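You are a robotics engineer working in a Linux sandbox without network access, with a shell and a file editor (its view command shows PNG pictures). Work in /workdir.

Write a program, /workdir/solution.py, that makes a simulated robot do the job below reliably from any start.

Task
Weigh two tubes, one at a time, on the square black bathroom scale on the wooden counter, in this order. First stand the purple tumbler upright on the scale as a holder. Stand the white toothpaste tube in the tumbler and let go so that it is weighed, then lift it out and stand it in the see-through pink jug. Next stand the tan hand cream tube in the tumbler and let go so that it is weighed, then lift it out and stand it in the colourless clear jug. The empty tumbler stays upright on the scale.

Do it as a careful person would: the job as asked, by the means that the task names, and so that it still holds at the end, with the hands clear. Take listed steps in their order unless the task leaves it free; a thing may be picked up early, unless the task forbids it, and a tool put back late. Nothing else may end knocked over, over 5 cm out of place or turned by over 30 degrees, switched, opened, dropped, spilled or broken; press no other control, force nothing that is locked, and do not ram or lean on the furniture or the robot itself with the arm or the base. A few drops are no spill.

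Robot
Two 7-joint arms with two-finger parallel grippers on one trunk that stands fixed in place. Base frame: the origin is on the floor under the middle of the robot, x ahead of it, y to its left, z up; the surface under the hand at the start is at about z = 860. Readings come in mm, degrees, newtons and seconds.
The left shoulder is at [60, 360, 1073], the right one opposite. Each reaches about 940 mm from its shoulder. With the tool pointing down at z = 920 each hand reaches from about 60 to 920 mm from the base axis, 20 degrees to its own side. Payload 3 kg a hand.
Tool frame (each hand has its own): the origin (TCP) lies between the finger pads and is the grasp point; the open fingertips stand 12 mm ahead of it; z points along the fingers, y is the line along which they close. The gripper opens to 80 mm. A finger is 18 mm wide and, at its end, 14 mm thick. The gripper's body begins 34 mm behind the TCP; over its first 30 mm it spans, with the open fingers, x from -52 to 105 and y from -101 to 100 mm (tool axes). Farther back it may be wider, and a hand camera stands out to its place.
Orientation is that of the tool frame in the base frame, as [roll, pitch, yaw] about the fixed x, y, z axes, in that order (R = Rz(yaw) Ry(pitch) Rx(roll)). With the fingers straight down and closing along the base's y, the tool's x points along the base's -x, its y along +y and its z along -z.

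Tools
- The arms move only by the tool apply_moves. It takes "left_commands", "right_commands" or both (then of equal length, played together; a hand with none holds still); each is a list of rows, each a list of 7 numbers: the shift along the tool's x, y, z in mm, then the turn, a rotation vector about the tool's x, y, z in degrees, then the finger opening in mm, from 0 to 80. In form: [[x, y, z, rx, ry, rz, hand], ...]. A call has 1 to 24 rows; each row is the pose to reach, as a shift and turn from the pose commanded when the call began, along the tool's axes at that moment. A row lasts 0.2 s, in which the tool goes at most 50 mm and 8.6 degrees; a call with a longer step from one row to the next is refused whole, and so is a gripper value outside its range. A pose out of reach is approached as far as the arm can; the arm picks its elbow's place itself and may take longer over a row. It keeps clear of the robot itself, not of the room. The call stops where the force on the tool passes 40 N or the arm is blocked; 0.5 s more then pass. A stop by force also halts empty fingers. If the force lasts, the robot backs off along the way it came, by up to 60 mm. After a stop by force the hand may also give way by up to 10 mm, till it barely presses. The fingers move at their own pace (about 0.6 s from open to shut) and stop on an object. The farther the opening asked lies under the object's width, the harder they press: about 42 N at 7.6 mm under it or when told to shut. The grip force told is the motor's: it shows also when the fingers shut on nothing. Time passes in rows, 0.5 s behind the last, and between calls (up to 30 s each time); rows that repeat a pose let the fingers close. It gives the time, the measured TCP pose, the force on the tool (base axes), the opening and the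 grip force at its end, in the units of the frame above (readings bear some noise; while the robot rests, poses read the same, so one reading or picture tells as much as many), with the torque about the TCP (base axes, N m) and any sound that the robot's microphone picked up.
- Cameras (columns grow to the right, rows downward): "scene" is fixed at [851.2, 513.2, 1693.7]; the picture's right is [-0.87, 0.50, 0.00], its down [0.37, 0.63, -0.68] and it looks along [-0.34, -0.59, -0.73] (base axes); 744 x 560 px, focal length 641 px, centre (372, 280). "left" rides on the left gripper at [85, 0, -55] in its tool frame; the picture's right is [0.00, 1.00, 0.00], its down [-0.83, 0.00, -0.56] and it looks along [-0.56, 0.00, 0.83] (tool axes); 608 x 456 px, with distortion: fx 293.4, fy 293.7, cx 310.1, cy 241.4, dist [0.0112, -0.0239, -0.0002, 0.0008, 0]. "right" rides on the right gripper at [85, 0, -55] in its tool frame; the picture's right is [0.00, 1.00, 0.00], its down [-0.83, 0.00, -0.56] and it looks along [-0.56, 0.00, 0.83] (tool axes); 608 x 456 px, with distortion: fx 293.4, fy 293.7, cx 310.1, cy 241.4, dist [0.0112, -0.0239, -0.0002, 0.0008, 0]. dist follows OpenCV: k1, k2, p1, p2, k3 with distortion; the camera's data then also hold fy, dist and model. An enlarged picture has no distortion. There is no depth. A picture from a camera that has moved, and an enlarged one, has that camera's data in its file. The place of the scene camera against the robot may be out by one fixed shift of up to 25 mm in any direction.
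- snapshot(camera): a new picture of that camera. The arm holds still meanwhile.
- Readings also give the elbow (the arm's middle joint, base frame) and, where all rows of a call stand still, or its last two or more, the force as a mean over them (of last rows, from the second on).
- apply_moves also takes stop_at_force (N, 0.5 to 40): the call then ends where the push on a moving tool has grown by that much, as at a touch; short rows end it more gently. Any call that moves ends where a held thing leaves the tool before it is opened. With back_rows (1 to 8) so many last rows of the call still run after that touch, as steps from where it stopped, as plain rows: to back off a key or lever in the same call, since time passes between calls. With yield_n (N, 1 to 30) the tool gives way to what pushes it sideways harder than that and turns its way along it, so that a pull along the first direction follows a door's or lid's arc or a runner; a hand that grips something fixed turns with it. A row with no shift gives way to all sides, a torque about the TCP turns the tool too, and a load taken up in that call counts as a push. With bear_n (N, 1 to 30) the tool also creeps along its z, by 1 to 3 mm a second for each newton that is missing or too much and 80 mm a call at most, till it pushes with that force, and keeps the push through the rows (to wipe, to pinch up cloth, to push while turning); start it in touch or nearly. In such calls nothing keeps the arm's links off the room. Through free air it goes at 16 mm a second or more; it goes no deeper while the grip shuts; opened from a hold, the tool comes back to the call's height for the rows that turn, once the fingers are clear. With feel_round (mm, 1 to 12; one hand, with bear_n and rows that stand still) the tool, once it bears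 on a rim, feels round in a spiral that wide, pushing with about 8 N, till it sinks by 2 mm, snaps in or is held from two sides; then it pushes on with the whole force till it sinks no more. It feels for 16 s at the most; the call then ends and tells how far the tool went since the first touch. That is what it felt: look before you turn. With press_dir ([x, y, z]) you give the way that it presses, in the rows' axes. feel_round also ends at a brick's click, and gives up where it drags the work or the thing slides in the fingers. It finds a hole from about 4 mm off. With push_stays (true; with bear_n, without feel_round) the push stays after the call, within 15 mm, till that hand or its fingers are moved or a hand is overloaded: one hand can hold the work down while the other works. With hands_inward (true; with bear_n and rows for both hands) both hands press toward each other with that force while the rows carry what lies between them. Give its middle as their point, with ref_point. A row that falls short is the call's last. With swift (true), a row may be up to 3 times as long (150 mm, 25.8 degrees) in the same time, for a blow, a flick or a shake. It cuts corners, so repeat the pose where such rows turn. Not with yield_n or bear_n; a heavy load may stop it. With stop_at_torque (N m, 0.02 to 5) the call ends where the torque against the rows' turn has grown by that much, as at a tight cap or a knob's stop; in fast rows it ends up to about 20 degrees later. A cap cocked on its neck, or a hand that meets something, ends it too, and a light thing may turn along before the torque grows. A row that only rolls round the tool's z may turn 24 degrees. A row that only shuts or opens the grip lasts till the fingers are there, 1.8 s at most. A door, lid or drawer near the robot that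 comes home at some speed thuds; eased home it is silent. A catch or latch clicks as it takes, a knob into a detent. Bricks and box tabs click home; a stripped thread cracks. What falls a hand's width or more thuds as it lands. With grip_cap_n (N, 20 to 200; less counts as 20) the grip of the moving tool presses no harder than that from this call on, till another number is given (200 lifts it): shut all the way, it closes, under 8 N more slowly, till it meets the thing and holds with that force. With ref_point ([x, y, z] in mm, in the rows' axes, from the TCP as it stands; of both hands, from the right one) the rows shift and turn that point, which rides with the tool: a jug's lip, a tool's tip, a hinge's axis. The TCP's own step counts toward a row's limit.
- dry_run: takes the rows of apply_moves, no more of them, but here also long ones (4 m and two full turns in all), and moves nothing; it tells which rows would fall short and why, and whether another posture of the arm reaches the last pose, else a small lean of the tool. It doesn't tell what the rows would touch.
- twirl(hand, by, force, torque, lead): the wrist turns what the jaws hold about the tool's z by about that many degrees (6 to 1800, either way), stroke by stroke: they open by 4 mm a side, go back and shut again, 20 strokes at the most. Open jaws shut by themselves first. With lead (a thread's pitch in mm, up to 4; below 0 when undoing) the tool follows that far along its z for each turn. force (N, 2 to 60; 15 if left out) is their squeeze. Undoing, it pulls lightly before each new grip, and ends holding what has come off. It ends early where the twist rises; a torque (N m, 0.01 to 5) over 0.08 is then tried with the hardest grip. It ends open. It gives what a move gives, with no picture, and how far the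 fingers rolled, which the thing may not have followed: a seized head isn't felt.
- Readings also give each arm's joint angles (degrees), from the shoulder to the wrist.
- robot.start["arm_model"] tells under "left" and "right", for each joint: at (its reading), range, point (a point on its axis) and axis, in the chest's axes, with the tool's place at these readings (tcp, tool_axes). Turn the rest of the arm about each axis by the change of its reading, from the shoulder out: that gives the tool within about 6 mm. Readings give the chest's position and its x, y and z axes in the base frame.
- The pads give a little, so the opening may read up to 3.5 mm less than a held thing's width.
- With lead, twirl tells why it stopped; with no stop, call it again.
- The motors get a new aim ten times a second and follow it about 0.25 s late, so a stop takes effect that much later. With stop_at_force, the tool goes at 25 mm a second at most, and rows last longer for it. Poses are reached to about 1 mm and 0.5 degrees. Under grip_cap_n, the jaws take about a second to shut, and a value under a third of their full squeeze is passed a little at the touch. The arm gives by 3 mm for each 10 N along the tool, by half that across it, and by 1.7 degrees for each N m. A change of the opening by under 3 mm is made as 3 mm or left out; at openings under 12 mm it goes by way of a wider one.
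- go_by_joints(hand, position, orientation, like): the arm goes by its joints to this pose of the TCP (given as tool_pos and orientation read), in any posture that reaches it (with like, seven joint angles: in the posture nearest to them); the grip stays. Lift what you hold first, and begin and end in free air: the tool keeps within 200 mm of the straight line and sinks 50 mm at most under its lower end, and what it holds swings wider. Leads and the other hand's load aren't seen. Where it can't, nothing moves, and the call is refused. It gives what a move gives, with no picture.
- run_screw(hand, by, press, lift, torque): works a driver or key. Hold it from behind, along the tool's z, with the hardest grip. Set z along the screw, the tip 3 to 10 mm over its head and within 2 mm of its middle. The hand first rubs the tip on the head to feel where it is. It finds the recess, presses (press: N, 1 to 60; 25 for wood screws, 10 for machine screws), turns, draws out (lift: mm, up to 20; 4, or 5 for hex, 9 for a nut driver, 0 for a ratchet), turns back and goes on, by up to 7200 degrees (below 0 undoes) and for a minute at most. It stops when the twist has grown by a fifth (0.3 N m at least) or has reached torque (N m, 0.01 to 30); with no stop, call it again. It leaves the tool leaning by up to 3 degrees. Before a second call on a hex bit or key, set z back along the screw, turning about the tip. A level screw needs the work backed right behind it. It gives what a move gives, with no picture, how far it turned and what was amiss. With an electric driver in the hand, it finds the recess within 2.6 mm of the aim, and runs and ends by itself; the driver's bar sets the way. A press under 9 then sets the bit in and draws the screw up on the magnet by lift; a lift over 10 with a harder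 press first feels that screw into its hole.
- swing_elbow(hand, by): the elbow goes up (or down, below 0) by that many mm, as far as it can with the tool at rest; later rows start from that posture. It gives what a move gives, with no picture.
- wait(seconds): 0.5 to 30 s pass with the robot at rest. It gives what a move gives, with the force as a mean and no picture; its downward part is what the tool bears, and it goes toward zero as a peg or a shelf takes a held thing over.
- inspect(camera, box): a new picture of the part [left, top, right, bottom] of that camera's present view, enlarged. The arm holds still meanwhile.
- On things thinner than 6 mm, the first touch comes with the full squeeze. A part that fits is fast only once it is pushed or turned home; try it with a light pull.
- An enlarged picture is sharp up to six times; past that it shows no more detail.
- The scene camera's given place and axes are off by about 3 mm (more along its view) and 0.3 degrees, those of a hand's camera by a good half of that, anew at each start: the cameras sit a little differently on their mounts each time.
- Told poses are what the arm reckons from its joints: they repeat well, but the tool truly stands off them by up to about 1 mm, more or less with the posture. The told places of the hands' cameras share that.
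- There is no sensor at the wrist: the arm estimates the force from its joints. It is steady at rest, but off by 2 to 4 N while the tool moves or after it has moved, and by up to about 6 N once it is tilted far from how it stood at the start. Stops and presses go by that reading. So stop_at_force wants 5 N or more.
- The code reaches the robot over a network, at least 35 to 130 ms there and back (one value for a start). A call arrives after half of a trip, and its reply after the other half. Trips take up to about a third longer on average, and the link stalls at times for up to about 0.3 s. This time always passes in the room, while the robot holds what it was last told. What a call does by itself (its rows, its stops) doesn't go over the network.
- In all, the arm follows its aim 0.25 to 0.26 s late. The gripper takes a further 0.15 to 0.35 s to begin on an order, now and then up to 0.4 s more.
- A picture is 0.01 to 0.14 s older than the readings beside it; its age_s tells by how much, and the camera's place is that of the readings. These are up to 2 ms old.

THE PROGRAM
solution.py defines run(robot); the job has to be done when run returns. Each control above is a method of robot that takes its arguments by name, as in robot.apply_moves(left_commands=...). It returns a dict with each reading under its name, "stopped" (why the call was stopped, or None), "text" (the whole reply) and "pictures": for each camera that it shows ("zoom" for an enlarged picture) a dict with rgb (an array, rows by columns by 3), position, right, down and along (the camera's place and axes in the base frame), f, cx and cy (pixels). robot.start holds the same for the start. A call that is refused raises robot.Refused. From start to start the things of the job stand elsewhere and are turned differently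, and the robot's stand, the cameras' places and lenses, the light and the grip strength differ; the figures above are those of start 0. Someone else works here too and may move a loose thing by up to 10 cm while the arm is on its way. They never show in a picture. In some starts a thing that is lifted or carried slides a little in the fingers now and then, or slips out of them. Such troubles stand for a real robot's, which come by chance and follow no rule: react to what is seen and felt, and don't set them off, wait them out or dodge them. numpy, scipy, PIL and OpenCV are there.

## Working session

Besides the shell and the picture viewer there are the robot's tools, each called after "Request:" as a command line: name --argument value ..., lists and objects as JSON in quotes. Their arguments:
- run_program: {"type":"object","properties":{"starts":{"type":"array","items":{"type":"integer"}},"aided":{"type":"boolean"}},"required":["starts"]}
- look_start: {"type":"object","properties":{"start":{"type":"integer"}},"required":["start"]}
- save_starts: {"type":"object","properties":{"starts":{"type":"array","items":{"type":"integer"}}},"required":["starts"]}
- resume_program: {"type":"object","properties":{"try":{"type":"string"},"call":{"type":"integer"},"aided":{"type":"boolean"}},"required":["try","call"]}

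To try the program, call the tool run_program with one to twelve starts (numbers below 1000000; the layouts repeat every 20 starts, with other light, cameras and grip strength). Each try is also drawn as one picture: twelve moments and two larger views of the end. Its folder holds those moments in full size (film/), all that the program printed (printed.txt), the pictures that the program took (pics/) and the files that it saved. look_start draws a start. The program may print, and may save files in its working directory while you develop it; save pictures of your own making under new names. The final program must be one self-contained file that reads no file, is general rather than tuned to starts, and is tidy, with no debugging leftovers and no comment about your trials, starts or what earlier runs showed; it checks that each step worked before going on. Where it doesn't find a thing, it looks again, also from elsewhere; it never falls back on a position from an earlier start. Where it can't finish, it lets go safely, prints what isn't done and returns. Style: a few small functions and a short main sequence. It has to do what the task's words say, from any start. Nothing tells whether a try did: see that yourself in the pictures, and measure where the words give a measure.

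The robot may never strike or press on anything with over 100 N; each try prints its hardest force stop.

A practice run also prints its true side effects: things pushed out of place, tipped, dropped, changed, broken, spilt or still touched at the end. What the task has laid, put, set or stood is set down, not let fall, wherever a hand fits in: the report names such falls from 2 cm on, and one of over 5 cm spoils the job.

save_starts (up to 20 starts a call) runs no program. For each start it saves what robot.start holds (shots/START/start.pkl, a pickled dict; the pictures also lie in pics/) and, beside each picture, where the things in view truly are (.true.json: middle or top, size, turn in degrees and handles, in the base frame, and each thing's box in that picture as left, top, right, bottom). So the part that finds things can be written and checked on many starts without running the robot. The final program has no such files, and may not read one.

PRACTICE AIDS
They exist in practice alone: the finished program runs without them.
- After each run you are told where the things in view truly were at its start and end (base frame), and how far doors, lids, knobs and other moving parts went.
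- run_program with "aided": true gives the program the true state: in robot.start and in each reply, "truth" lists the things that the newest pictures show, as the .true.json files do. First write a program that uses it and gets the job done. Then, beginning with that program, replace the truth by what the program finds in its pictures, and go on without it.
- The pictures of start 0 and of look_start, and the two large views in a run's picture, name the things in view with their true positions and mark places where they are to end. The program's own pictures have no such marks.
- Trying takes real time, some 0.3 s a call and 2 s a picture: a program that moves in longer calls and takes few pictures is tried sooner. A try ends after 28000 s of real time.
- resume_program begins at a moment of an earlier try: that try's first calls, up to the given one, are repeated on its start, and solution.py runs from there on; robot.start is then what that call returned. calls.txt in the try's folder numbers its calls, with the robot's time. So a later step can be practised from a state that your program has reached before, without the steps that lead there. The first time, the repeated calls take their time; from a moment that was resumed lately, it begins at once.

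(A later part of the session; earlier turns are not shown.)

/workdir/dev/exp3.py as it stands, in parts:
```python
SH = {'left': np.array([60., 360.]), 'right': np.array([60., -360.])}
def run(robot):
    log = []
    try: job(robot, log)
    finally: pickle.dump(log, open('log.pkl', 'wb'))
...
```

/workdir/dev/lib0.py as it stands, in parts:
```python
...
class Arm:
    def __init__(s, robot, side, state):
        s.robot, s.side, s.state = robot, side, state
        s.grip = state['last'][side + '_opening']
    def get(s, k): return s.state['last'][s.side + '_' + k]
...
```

Request:
run_program --starts '[1,2,3,4,5,6]' --aided true

```text
start 1: the program crashed; ended at 0 s after 1 calls; force stops 0; side effects: none; picture: runs/004_start1/film.png
truly, at the start (base frame, mm): tumbler middle [655.0, -91.0, 912.0], turned -80.0 degrees; bathroom scale pan top [672.0, -300.0, 884.0], turned 90.0 degrees; toothpaste tube middle [670.0, 108.0, 935.0], turned -101.0 degrees; water mug middle [800.0, -22.0, 917.0], turned 90.0 degrees; hand cream tube middle [587.0, 187.0, 922.0], turned -47.0 degrees; water mug middle [724.0, 257.0, 917.0], turned 90.0 degrees; bathroom scale middle [690.0, -300.0, 872.0], turned 90.0 degrees
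truly, at the end (base frame, mm): tumbler middle [655.0, -91.0, 912.0], turned -80.0 degrees; bathroom scale pan top [672.0, -300.0, 884.0], turned 90.0 degrees; toothpaste tube middle [670.0, 108.0, 935.0], turned -101.0 degrees; water mug middle [800.0, -22.0, 917.0], turned 90.0 degrees; hand cream tube middle [587.0, 187.0, 922.0], turned -47.0 degrees; water mug middle [724.0, 257.0, 917.0], turned 90.0 degrees; bathroom scale middle [690.0, -300.0, 872.0], turned 90.0 degrees
Traceback (most recent call last):
  File "solution.py", line 46, in run
    try: job(robot, log)
         ~~~^^^^^^^^^^^^
  File "solution.py", line 73, in job
    L.move([490, 200, 1200], frame(0)); Rr.move([490, -120, 1200], frame(0))
    ~~~~~~^^^^^^^^^^^^^^^^^^^^^^^^^^^^
  File "solution.py", line 26, in move
    r = s.send([[*(d * (i + 1) / n), *(w * (i + 1) / n), s.grip] for i in range(m)], **kw)
  File "solution.py", line 17, in send
    r = s.robot.apply_moves(**{s.side + '_commands': [[float(v) for v in row] for row in rows]}, **kw)
Refused: 80.1 is not a number from 0 to 80

start 2: the program crashed; ended at 0 s after 1 calls; force stops 0; side effects: none; picture: runs/004_start2/film.png
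truly, at the start (base frame, mm): tumbler middle [598.0, -39.0, 912.0], turned 12.0 degrees; bathroom scale pan top [622.0, -300.0, 884.0], turned 90.0 degrees; toothpaste tube middle [520.0, 80.0, 935.0], turned -123.0 degrees; water mug middle [750.0, -22.0, 917.0], turned 90.0 degrees; hand cream tube middle [583.0, 214.0, 922.0], turned -116.0 degrees; water mug middle [710.0, 204.0, 917.0], turned -116.0 degrees; dehumidifier switch middle [942.0, -265.0, 1128.0], turned to -0.0 degrees (shut 0.0, open 24.0); bathroom scale middle [640.0, -300.0, 872.0], turned 90.0 degrees; polishing pad middle [845.0, -250.0, 875.0]; open beeswax tin middle [830.0, -380.0, 871.0], turned -90.0 degrees; label printer print button middle [650.0, 438.0, 901.0], slid to -0.0 (shut 0.0, open 2.0); dehumidifier middle [1020.0, -200.0, 1012.0], turned -90.0 degrees; shoe dryer timer middle [900.0, 10.0, 958.0], turned to 0.0 degrees (shut 0.0, open 180.0); label printer switch middle [650.0, 485.0, 903.0], turned to 0.0 degrees (shut 0.0, open 24.0)
truly, at the end (base frame, mm): tumbler middle [598.0, -39.0, 912.0], turned 12.0 degrees; bathroom scale pan top [622.0, -300.0, 884.0], turned 90.0 degrees; toothpaste tube middle [520.0, 80.0, 935.0], turned -123.0 degrees; water mug middle [750.0, -22.0, 917.0], turned 90.0 degrees; hand cream tube middle [583.0, 214.0, 922.0], turned -116.0 degrees; water mug middle [710.0, 204.0, 917.0], turned -116.0 degrees; dehumidifier switch middle [942.0, -265.0, 1128.0], turned to -0.0 degrees (shut 0.0, open 24.0); bathroom scale middle [640.0, -300.0, 872.0], turned 90.0 degrees; polishing pad middle [845.0, -250.0, 875.0]; open beeswax tin middle [830.0, -380.0, 871.0], turned -90.0 degrees; label printer print button middle [650.0, 438.0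, 901.0], slid to -0.0 (shut 0.0, open 2.0); dehumidifier middle [1020.0, -200.0, 1012.0], turned -90.0 degrees; shoe dryer timer middle [900.0, 10.0, 958.0], turned to 0.0 degrees (shut 0.0, open 180.0); label printer switch middle [650.0, 485.0, 903.0], turned to 0.0 degrees (shut 0.0, open 24.0)
truly, parts that move: dehumidifier switch turns from 0 (shut) to 24 (open) degrees: -0 at the start, -0 to -0 on the way, -0 at the end; label printer print button slides from 0 (shut) to 2 (open) mm: -0 at the start, -0 to -0 on the way, -0 at the end; shoe dryer timer turns from 0 (shut) to 180 (open) degrees: 0 at the start, 0 to 0 on the way, 0 at the end; label printer switch turns from 0 (shut) to 24 (open) degrees: 0 at the start, 0 to 0 on the way, 0 at the end
Traceback (most recent call last):
  File "solution.py", line 46, in run
    try: job(robot, log)
         ~~~^^^^^^^^^^^^
  File "solution.py", line 73, in job
    L.move([490, 200, 1200], frame(0)); Rr.move([490, -120, 1200], frame(0))
    ~~~~~~^^^^^^^^^^^^^^^^^^^^^^^^^^^^
  File "solution.py", line 26, in move
    r = s.send([[*(d * (i + 1) / n), *(w * (i + 1) / n), s.grip] for i in range(m)], **kw)
  File "solution.py", line 17, in send
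    r = s.robot.apply_moves(**{s.side + '_commands': [[float(v) for v in row] for row in rows]}, **kw)
Refused: 80.1 is not a number from 0 to 80

start 3: the program ran to its end; ended at 133 s after 80 calls; force stops 0; side effects: none; picture: runs/004_start3/film.png
truly, at the start (base frame, mm): tumbler middle [546.0, -27.0, 912.0], turned 86.0 degrees; bathroom scale pan top [622.0, -250.0, 884.0], turned 90.0 degrees; toothpaste tube middle [537.0, 117.0, 935.0], turned -92.0 degrees; water mug middle [750.0, 28.0, 917.0], turned 90.0 degrees; hand cream tube middle [529.0, 263.0, 922.0], turned 6.0 degrees; water mug middle [699.0, 201.0, 917.0], turned -90.0 degrees; bathroom scale middle [640.0, -250.0, 872.0], turned 90.0 degrees; label printer print button middle [650.0, 488.0, 901.0], slid to -0.0 (shut 0.0, open 2.0); dehumidifier switch middle [942.0, -215.0, 1128.0], turned to -0.0 degrees (shut 0.0, open 24.0); label printer switch middle [649.0, 535.0, 903.0], turned to 0.0 degrees (shut 0.0, open 24.0); label printer tape lid middle [726.0, 510.0, 905.0], turned to -0.0 degrees (shut 0.0, open 100.0); label printer middle [690.0, 510.0, 880.0], turned -90.0 degrees; polishing pad middle [845.0, -200.0, 875.0]; open beeswax tin middle [830.0, -330.0, 871.0], turned -90.0 degrees
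truly, at the end (base frame, mm): tumbler middle [563.0, -162.0, 936.0], turned 86.0 degrees; bathroom scale pan top [622.0, -250.0, 884.0], turned 90.0 degrees; toothpaste tube middle [750.0, 10.0, 939.0], turned -151.0 degrees; water mug middle [750.0, 28.0, 917.0], turned 90.0 degrees; hand cream tube middle [699.0, 220.0, 926.0], turned -13.0 degrees; water mug middle [699.0, 201.0, 917.0], turned -90.0 degrees; label printer print button middle [650.0, 488.0, 901.0], slid to -0.0 (shut 0.0, open 2.0)
truly, parts that move: label printer print button slides from 0 (shut) to 2 (open) mm: -0 at the start, -0 to -0 on the way, -0 at the end; dehumidifier switch turns from 0 (shut) to 24 (open) degrees: -0 at the start, -0 to -0 on the way, -0 at the end; label printer switch turns from 0 (shut) to 24 (open) degrees: 0 at the start, 0 to 0 on the way, 0 at the end; label printer tape lid turns from 0 (shut) to 100 (open) degrees: -0 at the start, -0 to -0 on the way, -0 at the end; shoe dryer timer turns from 0 (shut) to 180 (open) degrees: 0 at the start, 0 to 0 on the way, 0 at the end; labels drawer slides from 0 (shut) to 465 (open) mm: 0 at the start, 0 to 0 on the way, 0 at the end
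 -161.3 1146.4] op 6.1   toot [ 560 -162 1077] y-158.0 t1
near 51.4 [ 563.6 -162.  1044.3] op 6.1   toot [ 563 -162  975] y-158.0 t0
touch 54.4 [ 563.7 -161.9 1032.6] op 6.1 stopped in row 12 (right hand): the force on the tool changed by as much as was asked; the commanded pose now   toot [ 563 -162  963] y-158.0 t0
up 56.6 [ 563.3 -162.6 1092.9] op 30.2   toot [ 563 -162  963] y-158.0 t0 tumb [ 563 -162  936] y86.0 t0
shut 62.5 [ 563.1 -161.8 1031.3] op 6.8   toot [ 562 -162  963] y-158.0 t0
lift 64.7 [ 562.3 -162.  1147.3] op 6.5   toot [ 562 -162 1079] y-158.0 t1 tumb [ 563 -162  936] y86.0 t0
over 66.9 [ 748.6    9.4 1124.3] op 6.8   toot [ 749   10 1056] y-151.0 t1
near 71.6 [ 750.8    9.1 1020.1] op 6.5   toot [750  10 952] y-151.0 t0
touch 75.0 [ 750.2    9.  1007.2] op 6.5 stopped in row 13 (right hand): the force on the tool changed by as much as was asked; the commanded pose now   toot [750  10 939] y-151.0 t0
up 77.3 [ 750.6    8.7 1066.8] op 29.5   toot [750  10 939] y-151.0 t0 tumb [ 563 -162  936] y86.0 t0
jug 77.3 [ 750.6    8.7 1066.8] op 29.5   pink [750  28 917] y90.0 t0
above 87.2 [ 528.9  262.8 1100.1] op 40.0   hand [529 263 922] y6.0 t0
at 89.6 [529.3 263.3 979. ] op 40.0   hand [529 263 922] y6.0 t0
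shut 92.0 [529.3 263.4 978.7] op 7.9   hand [529 263 923] y5.0 t0
lift 94.3 [ 529.4  263.2 1139.8] op 7.9   hand [ 529  263 1084] y5.0 t0
over 97.5 [ 561.5 -162.5 1119.9] op 7.9   hand [ 561 -162 1064] y-47.0 t1
near 102.2 [ 563.2 -162.4 1018.6] op 7.9   hand [ 563 -163  963] y-46.0 t0
touch 105.2 [ 563.1 -162.5 1006.4] op 7.9 stopped in row 12 (left hand): the force on the tool changed by as much as was asked; the commanded pose now l  hand [ 563 -162  951] y-47.0 t0
up 107.5 [ 562.8 -162.6 1066.1] op 29.9   hand [ 563 -162  950] y-47.0 t0 tumb [ 563 -162  936] y86.0 t0
shut 113.8 [ 562.5 -162.1 1007.4] op 7.6   hand [ 563 -162  951] y-47.0 t0
lift 115.9 [ 563.7 -161.5 1121.6] op 7.6   hand [ 564 -162 1065] y-46.0 t0 tumb [ 563 -162  936] y86.0 t0
over 118.9 [ 699.6  219.2 1099.6] op 7.6   hand [ 700  219 1043] y-13.0 t0
near 123.7 [699.3 220.5 994.3] op 7.6   hand [700 221 937] y-13.0 t0
touch 126.6 [699.1 220.2 983.4] op 7.6 stopped in row 12 (left hand): the force on the tool changed by as much as was asked; the commanded pose now l  hand [699 220 927] y-13.0 t0
up 128.9 [ 699.3  220.2 1042.8] op 29.5   hand [699 220 926] y-13.0 t0 tumb [ 563 -162  936] y86.0 t0
jug 128.9 [ 699.3  220.2 1042.8] op 29.5   clea [699 201 917] y-90.0 t0

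start 4: the program ran to its end; ended at 131 s after 79 calls; force stops 0; side effects: none; picture: runs/004_start4/film.png
truly, at the start (base frame, mm): tumbler middle [595.0, -97.0, 912.0], turned 168.0 degrees; bathroom scale pan top [672.0, -300.0, 884.0], turned 90.0 degrees; toothpaste tube middle [585.0, 53.0, 935.0], turned 44.0 degrees; water mug middle [800.0, -22.0, 917.0], turned 90.0 degrees; hand cream tube middle [574.0, 137.0, 922.0], turned -165.0 degrees; water mug middle [747.0, 189.0, 917.0], turned 80.0 degrees; bathroom scale middle [690.0, -300.0, 872.0], turned 90.0 degrees; dehumidifier switch middle [992.0, -265.0, 1128.0], turned to -0.0 degrees (shut 0.0, open 24.0); label printer print button middle [700.0, 438.0, 901.0], slid to -0.0 (shut 0.0, open 2.0); label printer switch middle [699.0, 485.0, 903.0], turned to 0.0 degrees (shut 0.0, open 24.0)
truly, at the end (base frame, mm): tumbler middle [613.0, -211.0, 936.0], turned 168.0 degrees; bathroom scale pan top [672.0, -300.0, 884.0], turned 90.0 degrees; toothpaste tube middle [800.0, -40.0, 939.0], turned 24.0 degrees; water mug middle [800.0, -22.0, 917.0], turned 90.0 degrees; hand cream tube middle [743.0, 171.0, 926.0], turned 165.0 degrees; water mug middle [747.0, 189.0, 917.0], turned 80.0 degrees
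truly, parts that move: dehumidifier switch turns from 0 (shut) to 24 (open) degrees: -0 at the start, -0 to -0 on the way, -0 at the end; label printer print button slides from 0 (shut) to 2 (open) mm: -0 at the start, -0 to -0 on the way, -0 at the end; label printer switch turns from 0 (shut) to 24 (open) degrees: 0 at the start, 0 to 0 on the way, 0 at the end; shoe dryer timer turns from 0 (shut) to 180 (open) degrees: 0 at the start, 0 to 0 on the way, 0 at the end; labels drawer slides from 0 (shut) to 465 (open) mm: 0 at the start, 0 to 0 on the way, 0 at the end; label printer tape lid turns from 0 (shut) to 100 (open) degrees: -0 at the start, -0 to -0 on the way, -0 at the end
12.7 -211.3 1146.9] op 5.6   toot [ 614 -210 1075] y15.0 t1
near 49.7 [ 612.2 -210.7 1044.4] op 5.6   toot [ 613 -210  972] y15.0 t1
touch 52.1 [ 611.8 -210.6 1035.4] op 5.6 stopped in row 9 (right hand): the force on the tool changed by as much as was asked; the commanded pose now l  toot [ 612 -210  963] y15.0 t0
up 54.5 [ 611.7 -210.6 1095.3] op 29.6   toot [ 612 -210  963] y15.0 t0 tumb [ 612 -211  936] y168.0 t0
shut 60.5 [ 612.5 -210.8 1031.4] op 6.6   toot [ 612 -211  963] y16.0 t1
lift 62.7 [ 611.6 -211.3 1147.2] op 6.6   toot [ 612 -211 1079] y16.0 t1 tumb [ 612 -211  936] y168.0 t0
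over 64.9 [ 799.3  -40.3 1125.2] op 6.6   toot [ 800  -40 1057] y24.0 t1
near 69.8 [ 800.1  -40.6 1019.7] op 6.6   toot [800 -40 951] y24.0 t1
touch 72.7 [ 800.4  -41.2 1007.6] op 6.6 stopped in row 11 (right hand): the force on the tool changed by as much as was asked; the commanded pose now   toot [800 -41 939] y24.0 t1
up 75.2 [ 800.2  -41.4 1067.9] op 29.6   toot [800 -40 939] y24.0 t0 tumb [ 612 -211  936] y168.0 t0
jug 75.2 [ 800.2  -41.4 1067.9] op 29.6   pink [800 -22 917] y90.0 t0
above 85.3 [ 574.1  136.  1099.7] op 40.0   hand [574 137 922] y-165.0 t0
at 87.7 [574.5 137.7 977.9] op 40.0   hand [574 137 922] y-165.0 t0
shut 89.9 [574.3 137.7 977.8] op 8.5   hand [574 137 923] y-165.0 t1
lift 92.3 [ 574.7  136.2 1139.5] op 8.5   hand [ 574  136 1084] y-165.0 t0
over 95.0 [ 609.6 -210.4 1123. ] op 8.5   hand [ 609 -210 1068] y133.0 t0
near 99.8 [ 611.8 -211.6 1018.5] op 8.5   hand [ 611 -212  963] y133.0 t1
touch 102.6 [ 611.8 -210.9 1005.9] op 8.5 stopped in row 11 (left hand): the force on the tool changed by as much as was asked; the commanded pose now l  hand [ 611 -210  951] y134.0 t0
up 105.0 [ 612.2 -211.  1065.7] op 30.6   hand [ 611 -211  950] y134.0 t0 tumb [ 613 -211  936] y168.0 t0
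shut 111.0 [ 611.8 -210.7 1006.8] op 8.2   hand [ 611 -210  951] y134.0 t1
lift 113.2 [ 611.1 -211.2 1122.2] op 8.2   hand [ 611 -211 1066] y134.0 t1 tumb [ 613 -211  936] y168.0 t0
over 116.2 [ 743.8  170.9 1098.4] op 8.2   hand [ 743  171 1042] y164.0 t1
near 121.0 [743.6 170.4 995.2] op 8.2   hand [743 170 939] y165.0 t1
touch 124.2 [744.2 170.3 982.8] op 8.2 stopped in row 13 (left hand): the force on the tool changed by as much as was asked; the commanded pose now l  hand [743 171 927] y165.0 t0
up 126.6 [ 744.1  170.4 1043.3] op 30.1   hand [743 171 926] y165.0 t0 tumb [ 613 -211  936] y168.0 t0
jug 126.6 [ 744.1  170.4 1043.3] op 30.1   clea [747 189 917] y80.0 t0

start 5: the program ran to its end; ended at 106 s after 70 calls; force stops 0; side effects: none; picture: runs/004_start5/film.png
truly, at the start (base frame, mm): tumbler middle [595.0, -91.0, 912.0], turned 50.0 degrees; bathroom scale pan top [672.0, -350.0, 884.0], turned 90.0 degrees; toothpaste tube middle [628.0, 112.0, 935.0], turned -15.0 degrees; water mug middle [800.0, -72.0, 917.0], turned 90.0 degrees; hand cream tube middle [607.0, 215.0, 922.0], turned -153.0 degrees; water mug middle [765.0, 129.0, 917.0], turned -52.0 degrees; bathroom scale middle [690.0, -350.0, 872.0], turned 90.0 degrees; label printer print button middle [700.0, 388.0, 901.0], slid to -0.0 (shut 0.0, open 2.0); label printer switch middle [700.0, 435.0, 903.0], turned to 0.0 degrees (shut 0.0, open 24.0); label printer tape lid middle [776.0, 410.0, 905.0], turned to -0.0 degrees (shut 0.0, open 100.0); label printer middle [740.0, 410.0, 880.0], turned -90.0 degrees
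truly, at the end (base frame, mm): tumbler middle [613.0, -262.0, 936.0], turned 50.0 degrees; bathroom scale pan top [672.0, -350.0, 884.0], turned 90.0 degrees; toothpaste tube middle [799.0, -91.0, 939.0], turned 21.0 degrees; water mug middle [800.0, -72.0, 917.0], turned 90.0 degrees; hand cream tube middle [609.0, 101.0, 922.0], turned -170.0 degrees; water mug middle [765.0, 129.0, 917.0], turned -52.0 degrees; label printer print button middle [700.0, 388.0, 901.0], slid to -0.0 (shut 0.0, open 2.0); label printer switch middle [700.0, 435.0, 903.0], turned to 0.0 degrees (shut 0.0, open 24.0); bathroom scale middle [690.0, -350.0, 872.0], turned 90.0 degrees
truly, parts that move: label printer print button slides from 0 (shut) to 2 (open) mm: -0 at the start, -0 to -0 on the way, -0 at the end; label printer switch turns from 0 (shut) to 24 (open) degrees: 0 at the start, 0 to 0 on the way, 0 at the end; label printer tape lid turns from 0 (shut) to 100 (open) degrees: -0 at the start, -0 to -0 on the way, -0 at the end; shoe dryer timer turns from 0 (shut) to 180 (open) degrees: 0 at the start, 0 to 0 on the way, 0 at the end; labels drawer slides from 0 (shut) to 465 (open) mm: 0 at the start, 0 to 0 on the way, 0 at the end; dehumidifier switch turns from 0 (shut) to 24 (open) degrees: -0 at the start, -0 to -0 on the way, -0 at the end; carbon monoxide alarm test button slides from 0 (shut) to 2 (open) mm: -0 at the start, -0 to -0 on the way, -0 at the end
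1
over 18.0 [ 611.3 -262.1 1093.9] op 61.0   tumb [ 612 -262 1051] y50.0 t1
near 22.9 [ 612.3 -261.4  990.9] op 61.0   tumb [ 612 -261  948] y50.0 t0
touch 25.6 [ 611.8 -262.3  979.4] op 61.0 stopped in row 11 (right hand): the force on the tool changed by as much as was asked; the commanded pose now   tumb [ 612 -262  936] y50.0 t0
up 28.1 [ 611.6 -262.7 1039.3] op 80.0   tumb [ 613 -262  936] y50.0 t0 tumb [ 613 -262  936] y50.0 t0
above 35.4 [ 628.4  112.3 1101. ] op 40.0   toot [628 112 935] y-15.0 t0
at 38.0 [ 628.4  112.5 1002.9] op 40.0   toot [628 112 935] y-15.0 t0
shut 40.5 [ 628.4  112.3 1003.5] op 6.6   toot [628 112 935] y-14.0 t0
lift 42.9 [ 627.7  112.1 1163.5] op 6.6   toot [ 627  112 1095] y-14.0 t1
over 45.8 [ 614.4 -262.8 1146.4] op 6.6   toot [ 614 -263 1078] y11.0 t0
near 50.6 [ 612.1 -262.1 1044.2] op 6.6   toot [ 612 -262  976] y10.0 t0
touch 53.6 [ 613.  -262.  1031.5] op 6.6 stopped in row 12 (right hand): the force on the tool changed by as much as was asked; the commanded pose now   toot [ 612 -263  963] y11.0 t0
up 56.1 [ 613.3 -262.  1091.5] op 29.4   toot [ 612 -263  963] y11.0 t0 tumb [ 613 -262  936] y50.0 t0
shut 62.0 [ 613.2 -261.9 1031.7] op 6.7   toot [ 612 -263  963] y11.0 t0
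lift 64.2 [ 612.3 -262.2 1147.8] op 6.6   toot [ 612 -262 1079] y11.0 t1 tumb [ 613 -262  936] y50.0 t0
over 66.5 [ 801.1  -92.1 1122.9] op 6.6   toot [ 800  -93 1054] y20.0 t0
near 71.3 [ 799.2  -89.7 1019.4] op 6.6   toot [799 -90 951] y21.0 t0
touch 74.3 [ 800.3  -91.  1007.7] op 6.6 stopped in row 12 (right hand): the force on the tool changed by as much as was asked; the commanded pose now   toot [799 -91 939] y21.0 t0
up 76.7 [ 800.   -91.  1067.4] op 29.6   toot [799 -91 939] y21.0 t0 tumb [ 613 -262  936] y50.0 t0
jug 76.7 [ 800.   -91.  1067.4] op 29.6   pink [800 -72 917] y90.0 t0
above 86.9 [ 607.7  214.6 1101.4] op 40.0   hand [607 215 922] y-153.0 t0
at 89.5 [606.5 215.1 978.1] op 40.0   hand [607 215 922] y-153.0 t0
shut 91.9 [606.5 215.  978.1] op 8.3   hand [607 215 923] y-153.0 t1
lift 94.4 [ 607.6  214.9 1139.5] op 8.3   hand [ 608  215 1084] y-153.0 t1
over 95.9 [ 609.4   58.8 1134.6] op 0.0 stopped in row 5 (left hand): the held thing left the tool; the commanded pose is now the measured one ['heard: thud'] hand [605  99 927] y-170.0 t4
LOST
lost 105.5 [ 490.3  199.7 1199.8] op 80.0   tumb [ 613 -262  936] y50.0 t0 toot [799 -91 939] y21.0 t0 hand [609 101 922] y-170.0 t0 pink [800 -72 917] y90.0 t0 clea [765 129 917] y-52.0 t0

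start 6: the program ran to its end; ended at 126 s after 79 calls; force stops 0; side effects: none; picture: runs/004_start6/film.png
truly, at the start (base frame, mm): tumbler middle [575.0, -66.0, 912.0], turned -120.0 degrees; bathroom scale pan top [672.0, -300.0, 884.0], turned 90.0 degrees; toothpaste tube middle [601.0, 59.0, 935.0], turned -115.0 degrees; water mug middle [772.0, 9.0, 917.0], turned -83.0 degrees; hand cream tube middle [598.0, 152.0, 922.0], turned 63.0 degrees; water mug middle [786.0, 236.0, 917.0], turned 91.0 degrees; dehumidifier switch middle [992.0, -265.0, 1128.0], turned to -0.0 degrees (shut 0.0, open 24.0); bathroom scale middle [690.0, -300.0, 872.0], turned 90.0 degrees; polishing pad middle [895.0, -250.0, 875.0]; label printer print button middle [700.0, 438.0, 901.0], slid to -0.0 (shut 0.0, open 2.0); open beeswax tin middle [880.0, -380.0, 871.0], turned -90.0 degrees
truly, at the end (base frame, mm): tumbler middle [609.0, -206.0, 936.0], turned -126.0 degrees; bathroom scale pan top [672.0, -300.0, 884.0], turned 90.0 degrees; toothpaste tube middle [768.0, 26.0, 939.0], turned -151.0 degrees; water mug middle [772.0, 9.0, 917.0], turned -83.0 degrees; hand cream tube middle [610.0, -207.0, 950.0], turned -42.0 degrees; water mug middle [786.0, 236.0, 917.0], turned 91.0 degrees; bathroom scale middle [690.0, -300.0, 872.0], turned 90.0 degrees; label printer print button middle [700.0, 438.0, 901.0], slid to -0.0 (shut 0.0, open 2.0)
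truly, parts that move: dehumidifier switch turns from 0 (shut) to 24 (open) degrees: -0 at the start, -0 to -0 on the way, -0 at the end; label printer print button slides from 0 (shut) to 2 (open) mm: -0 at the start, -0 to -0 on the way, -0 at the end; shoe dryer timer turns from 0 (shut) to 180 (open) degrees: 0 at the start, 0 to 0 on the way, 0 at the end; labels drawer slides from 0 (shut) to 465 (open) mm: 0 at the start, 0 to 0 on the way, 0 at the end; label printer tape lid turns from 0 (shut) to 100 (open) degrees: -0 at the start, -0 to -0 on the way, -0 at the end; label printer switch turns from 0 (shut) to 24 (open) degrees: 0 at the start, 0 to 0 on the way, 0 at the end
935] y-115.0 t0
shut 42.2 [ 601.    59.4 1004.2] op 6.4   toot [601  59 935] y-115.0 t0
lift 44.4 [ 599.8   59.4 1164.4] op 6.4   toot [ 600   59 1095] y-115.0 t0
over 46.6 [ 612.6 -211.4 1146.6] op 6.4   toot [ 613 -212 1078] y-165.0 t1
near 51.3 [ 612.1 -213.3 1044.9] op 6.4   toot [ 612 -214  976] y-165.0 t1
touch 54.1 [ 612.6 -212.9 1032.2] op 6.4 stopped in row 11 (right hand): the force on the tool changed by as much as was asked; the commanded pose now   toot [ 612 -213  963] y-165.0 t1
up 56.5 [ 612.2 -212.2 1092.4] op 30.4   toot [ 611 -213  963] y-165.0 t0 tumb [ 612 -212  936] y-121.0 t0
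shut 62.2 [ 612.6 -212.3 1031.8] op 6.8   toot [ 611 -212  963] y-165.0 t0
lift 64.3 [ 611.1 -211.5 1147. ] op 6.8   toot [ 610 -212 1079] y-165.0 t0 tumb [ 612 -212  936] y-121.0 t0
over 67.2 [ 770.2   27.5 1122.6] op 4.4   toot [ 770   27 1047] y-151.0 t1
near 71.8 [ 770.1   27.5 1020. ] op 4.4   toot [770  27 944] y-151.0 t1
touch 73.4 [ 770.2   27.7 1018.1] op 3.6 stopped in row 5 (right hand): the force on the tool changed by as much as was asked; the commanded pose now l  toot [769  27 939] y-151.0 t2
up 75.9 [ 770.1   27.4 1077.5] op 29.6   toot [768  26 939] y-151.0 t0 tumb [ 612 -212  936] y-121.0 t0
jug 75.9 [ 770.1   27.4 1077.5] op 29.6   pink [772   9 917] y-83.0 t0
above 85.9 [ 598.   152.2 1100.2] op 40.0   hand [598 152 922] y63.0 t0
at 88.3 [597.1 152.  978.4] op 40.0   hand [598 152 922] y63.0 t0
shut 90.7 [597.4 151.9 978.1] op 8.1   hand [598 152 923] y63.0 t0
lift 93.0 [ 598.8  152.7 1139.5] op 8.1   hand [ 599  153 1084] y63.0 t0
over 96.9 [ 609.8 -211.4 1123. ] op 8.1   hand [ 611 -211 1068] y-47.0 t0
near 101.6 [ 611.3 -212.8 1018.3] op 8.1   hand [ 612 -212  963] y-46.0 t0
touch 104.7 [ 612.1 -211.8 1005.7] op 8.1 stopped in row 12 (left hand): the force on the tool changed by as much as was asked; the commanded pose now l  hand [ 613 -211  951] y-46.0 t0
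up 107.1 [ 612.2 -211.8 1066.1] op 30.0   hand [ 613 -211  950] y-46.0 t0 tumb [ 612 -212  936] y-121.0 t0
shut 112.8 [ 611.6 -212.4 1006.5] op 8.1   hand [ 612 -211  951] y-46.0 t0
lift 114.1 [ 611.8 -212.1 1062.8] op 0.0 stopped in row 4 (left hand): the held thing left the tool; the commanded pose is now the measured one  hand [ 610 -207  950] y-42.0 t0 tumb [ 609 -206  936] y-126.0 t0
LOST
lost 125.5 [ 489.9  199.7 1199.9] op 79.7   tumb [ 609 -206  936] y-126.0 t0 toot [768  26 939] y-151.0 t0 hand [ 610 -207  950] y-42.0 t0 pink [772   9 917] y-83.0 t0 clea [786 236 917] y91.0 t0
```

```bash
cd /workdir; sed -i "s/s.grip = state\['last'\]\[side + '_opening'\]/s.grip = 80/" dev/lib0.py; sed -i "s/^def run(robot):/import builtins\ndef print(*a): builtins.print(*a, file=open('out.txt', 'a'))\ndef run(robot):/" dev/exp3.py; cat dev/lib0.py dev/exp3.py > solution.py
```

```text
(no output)
```

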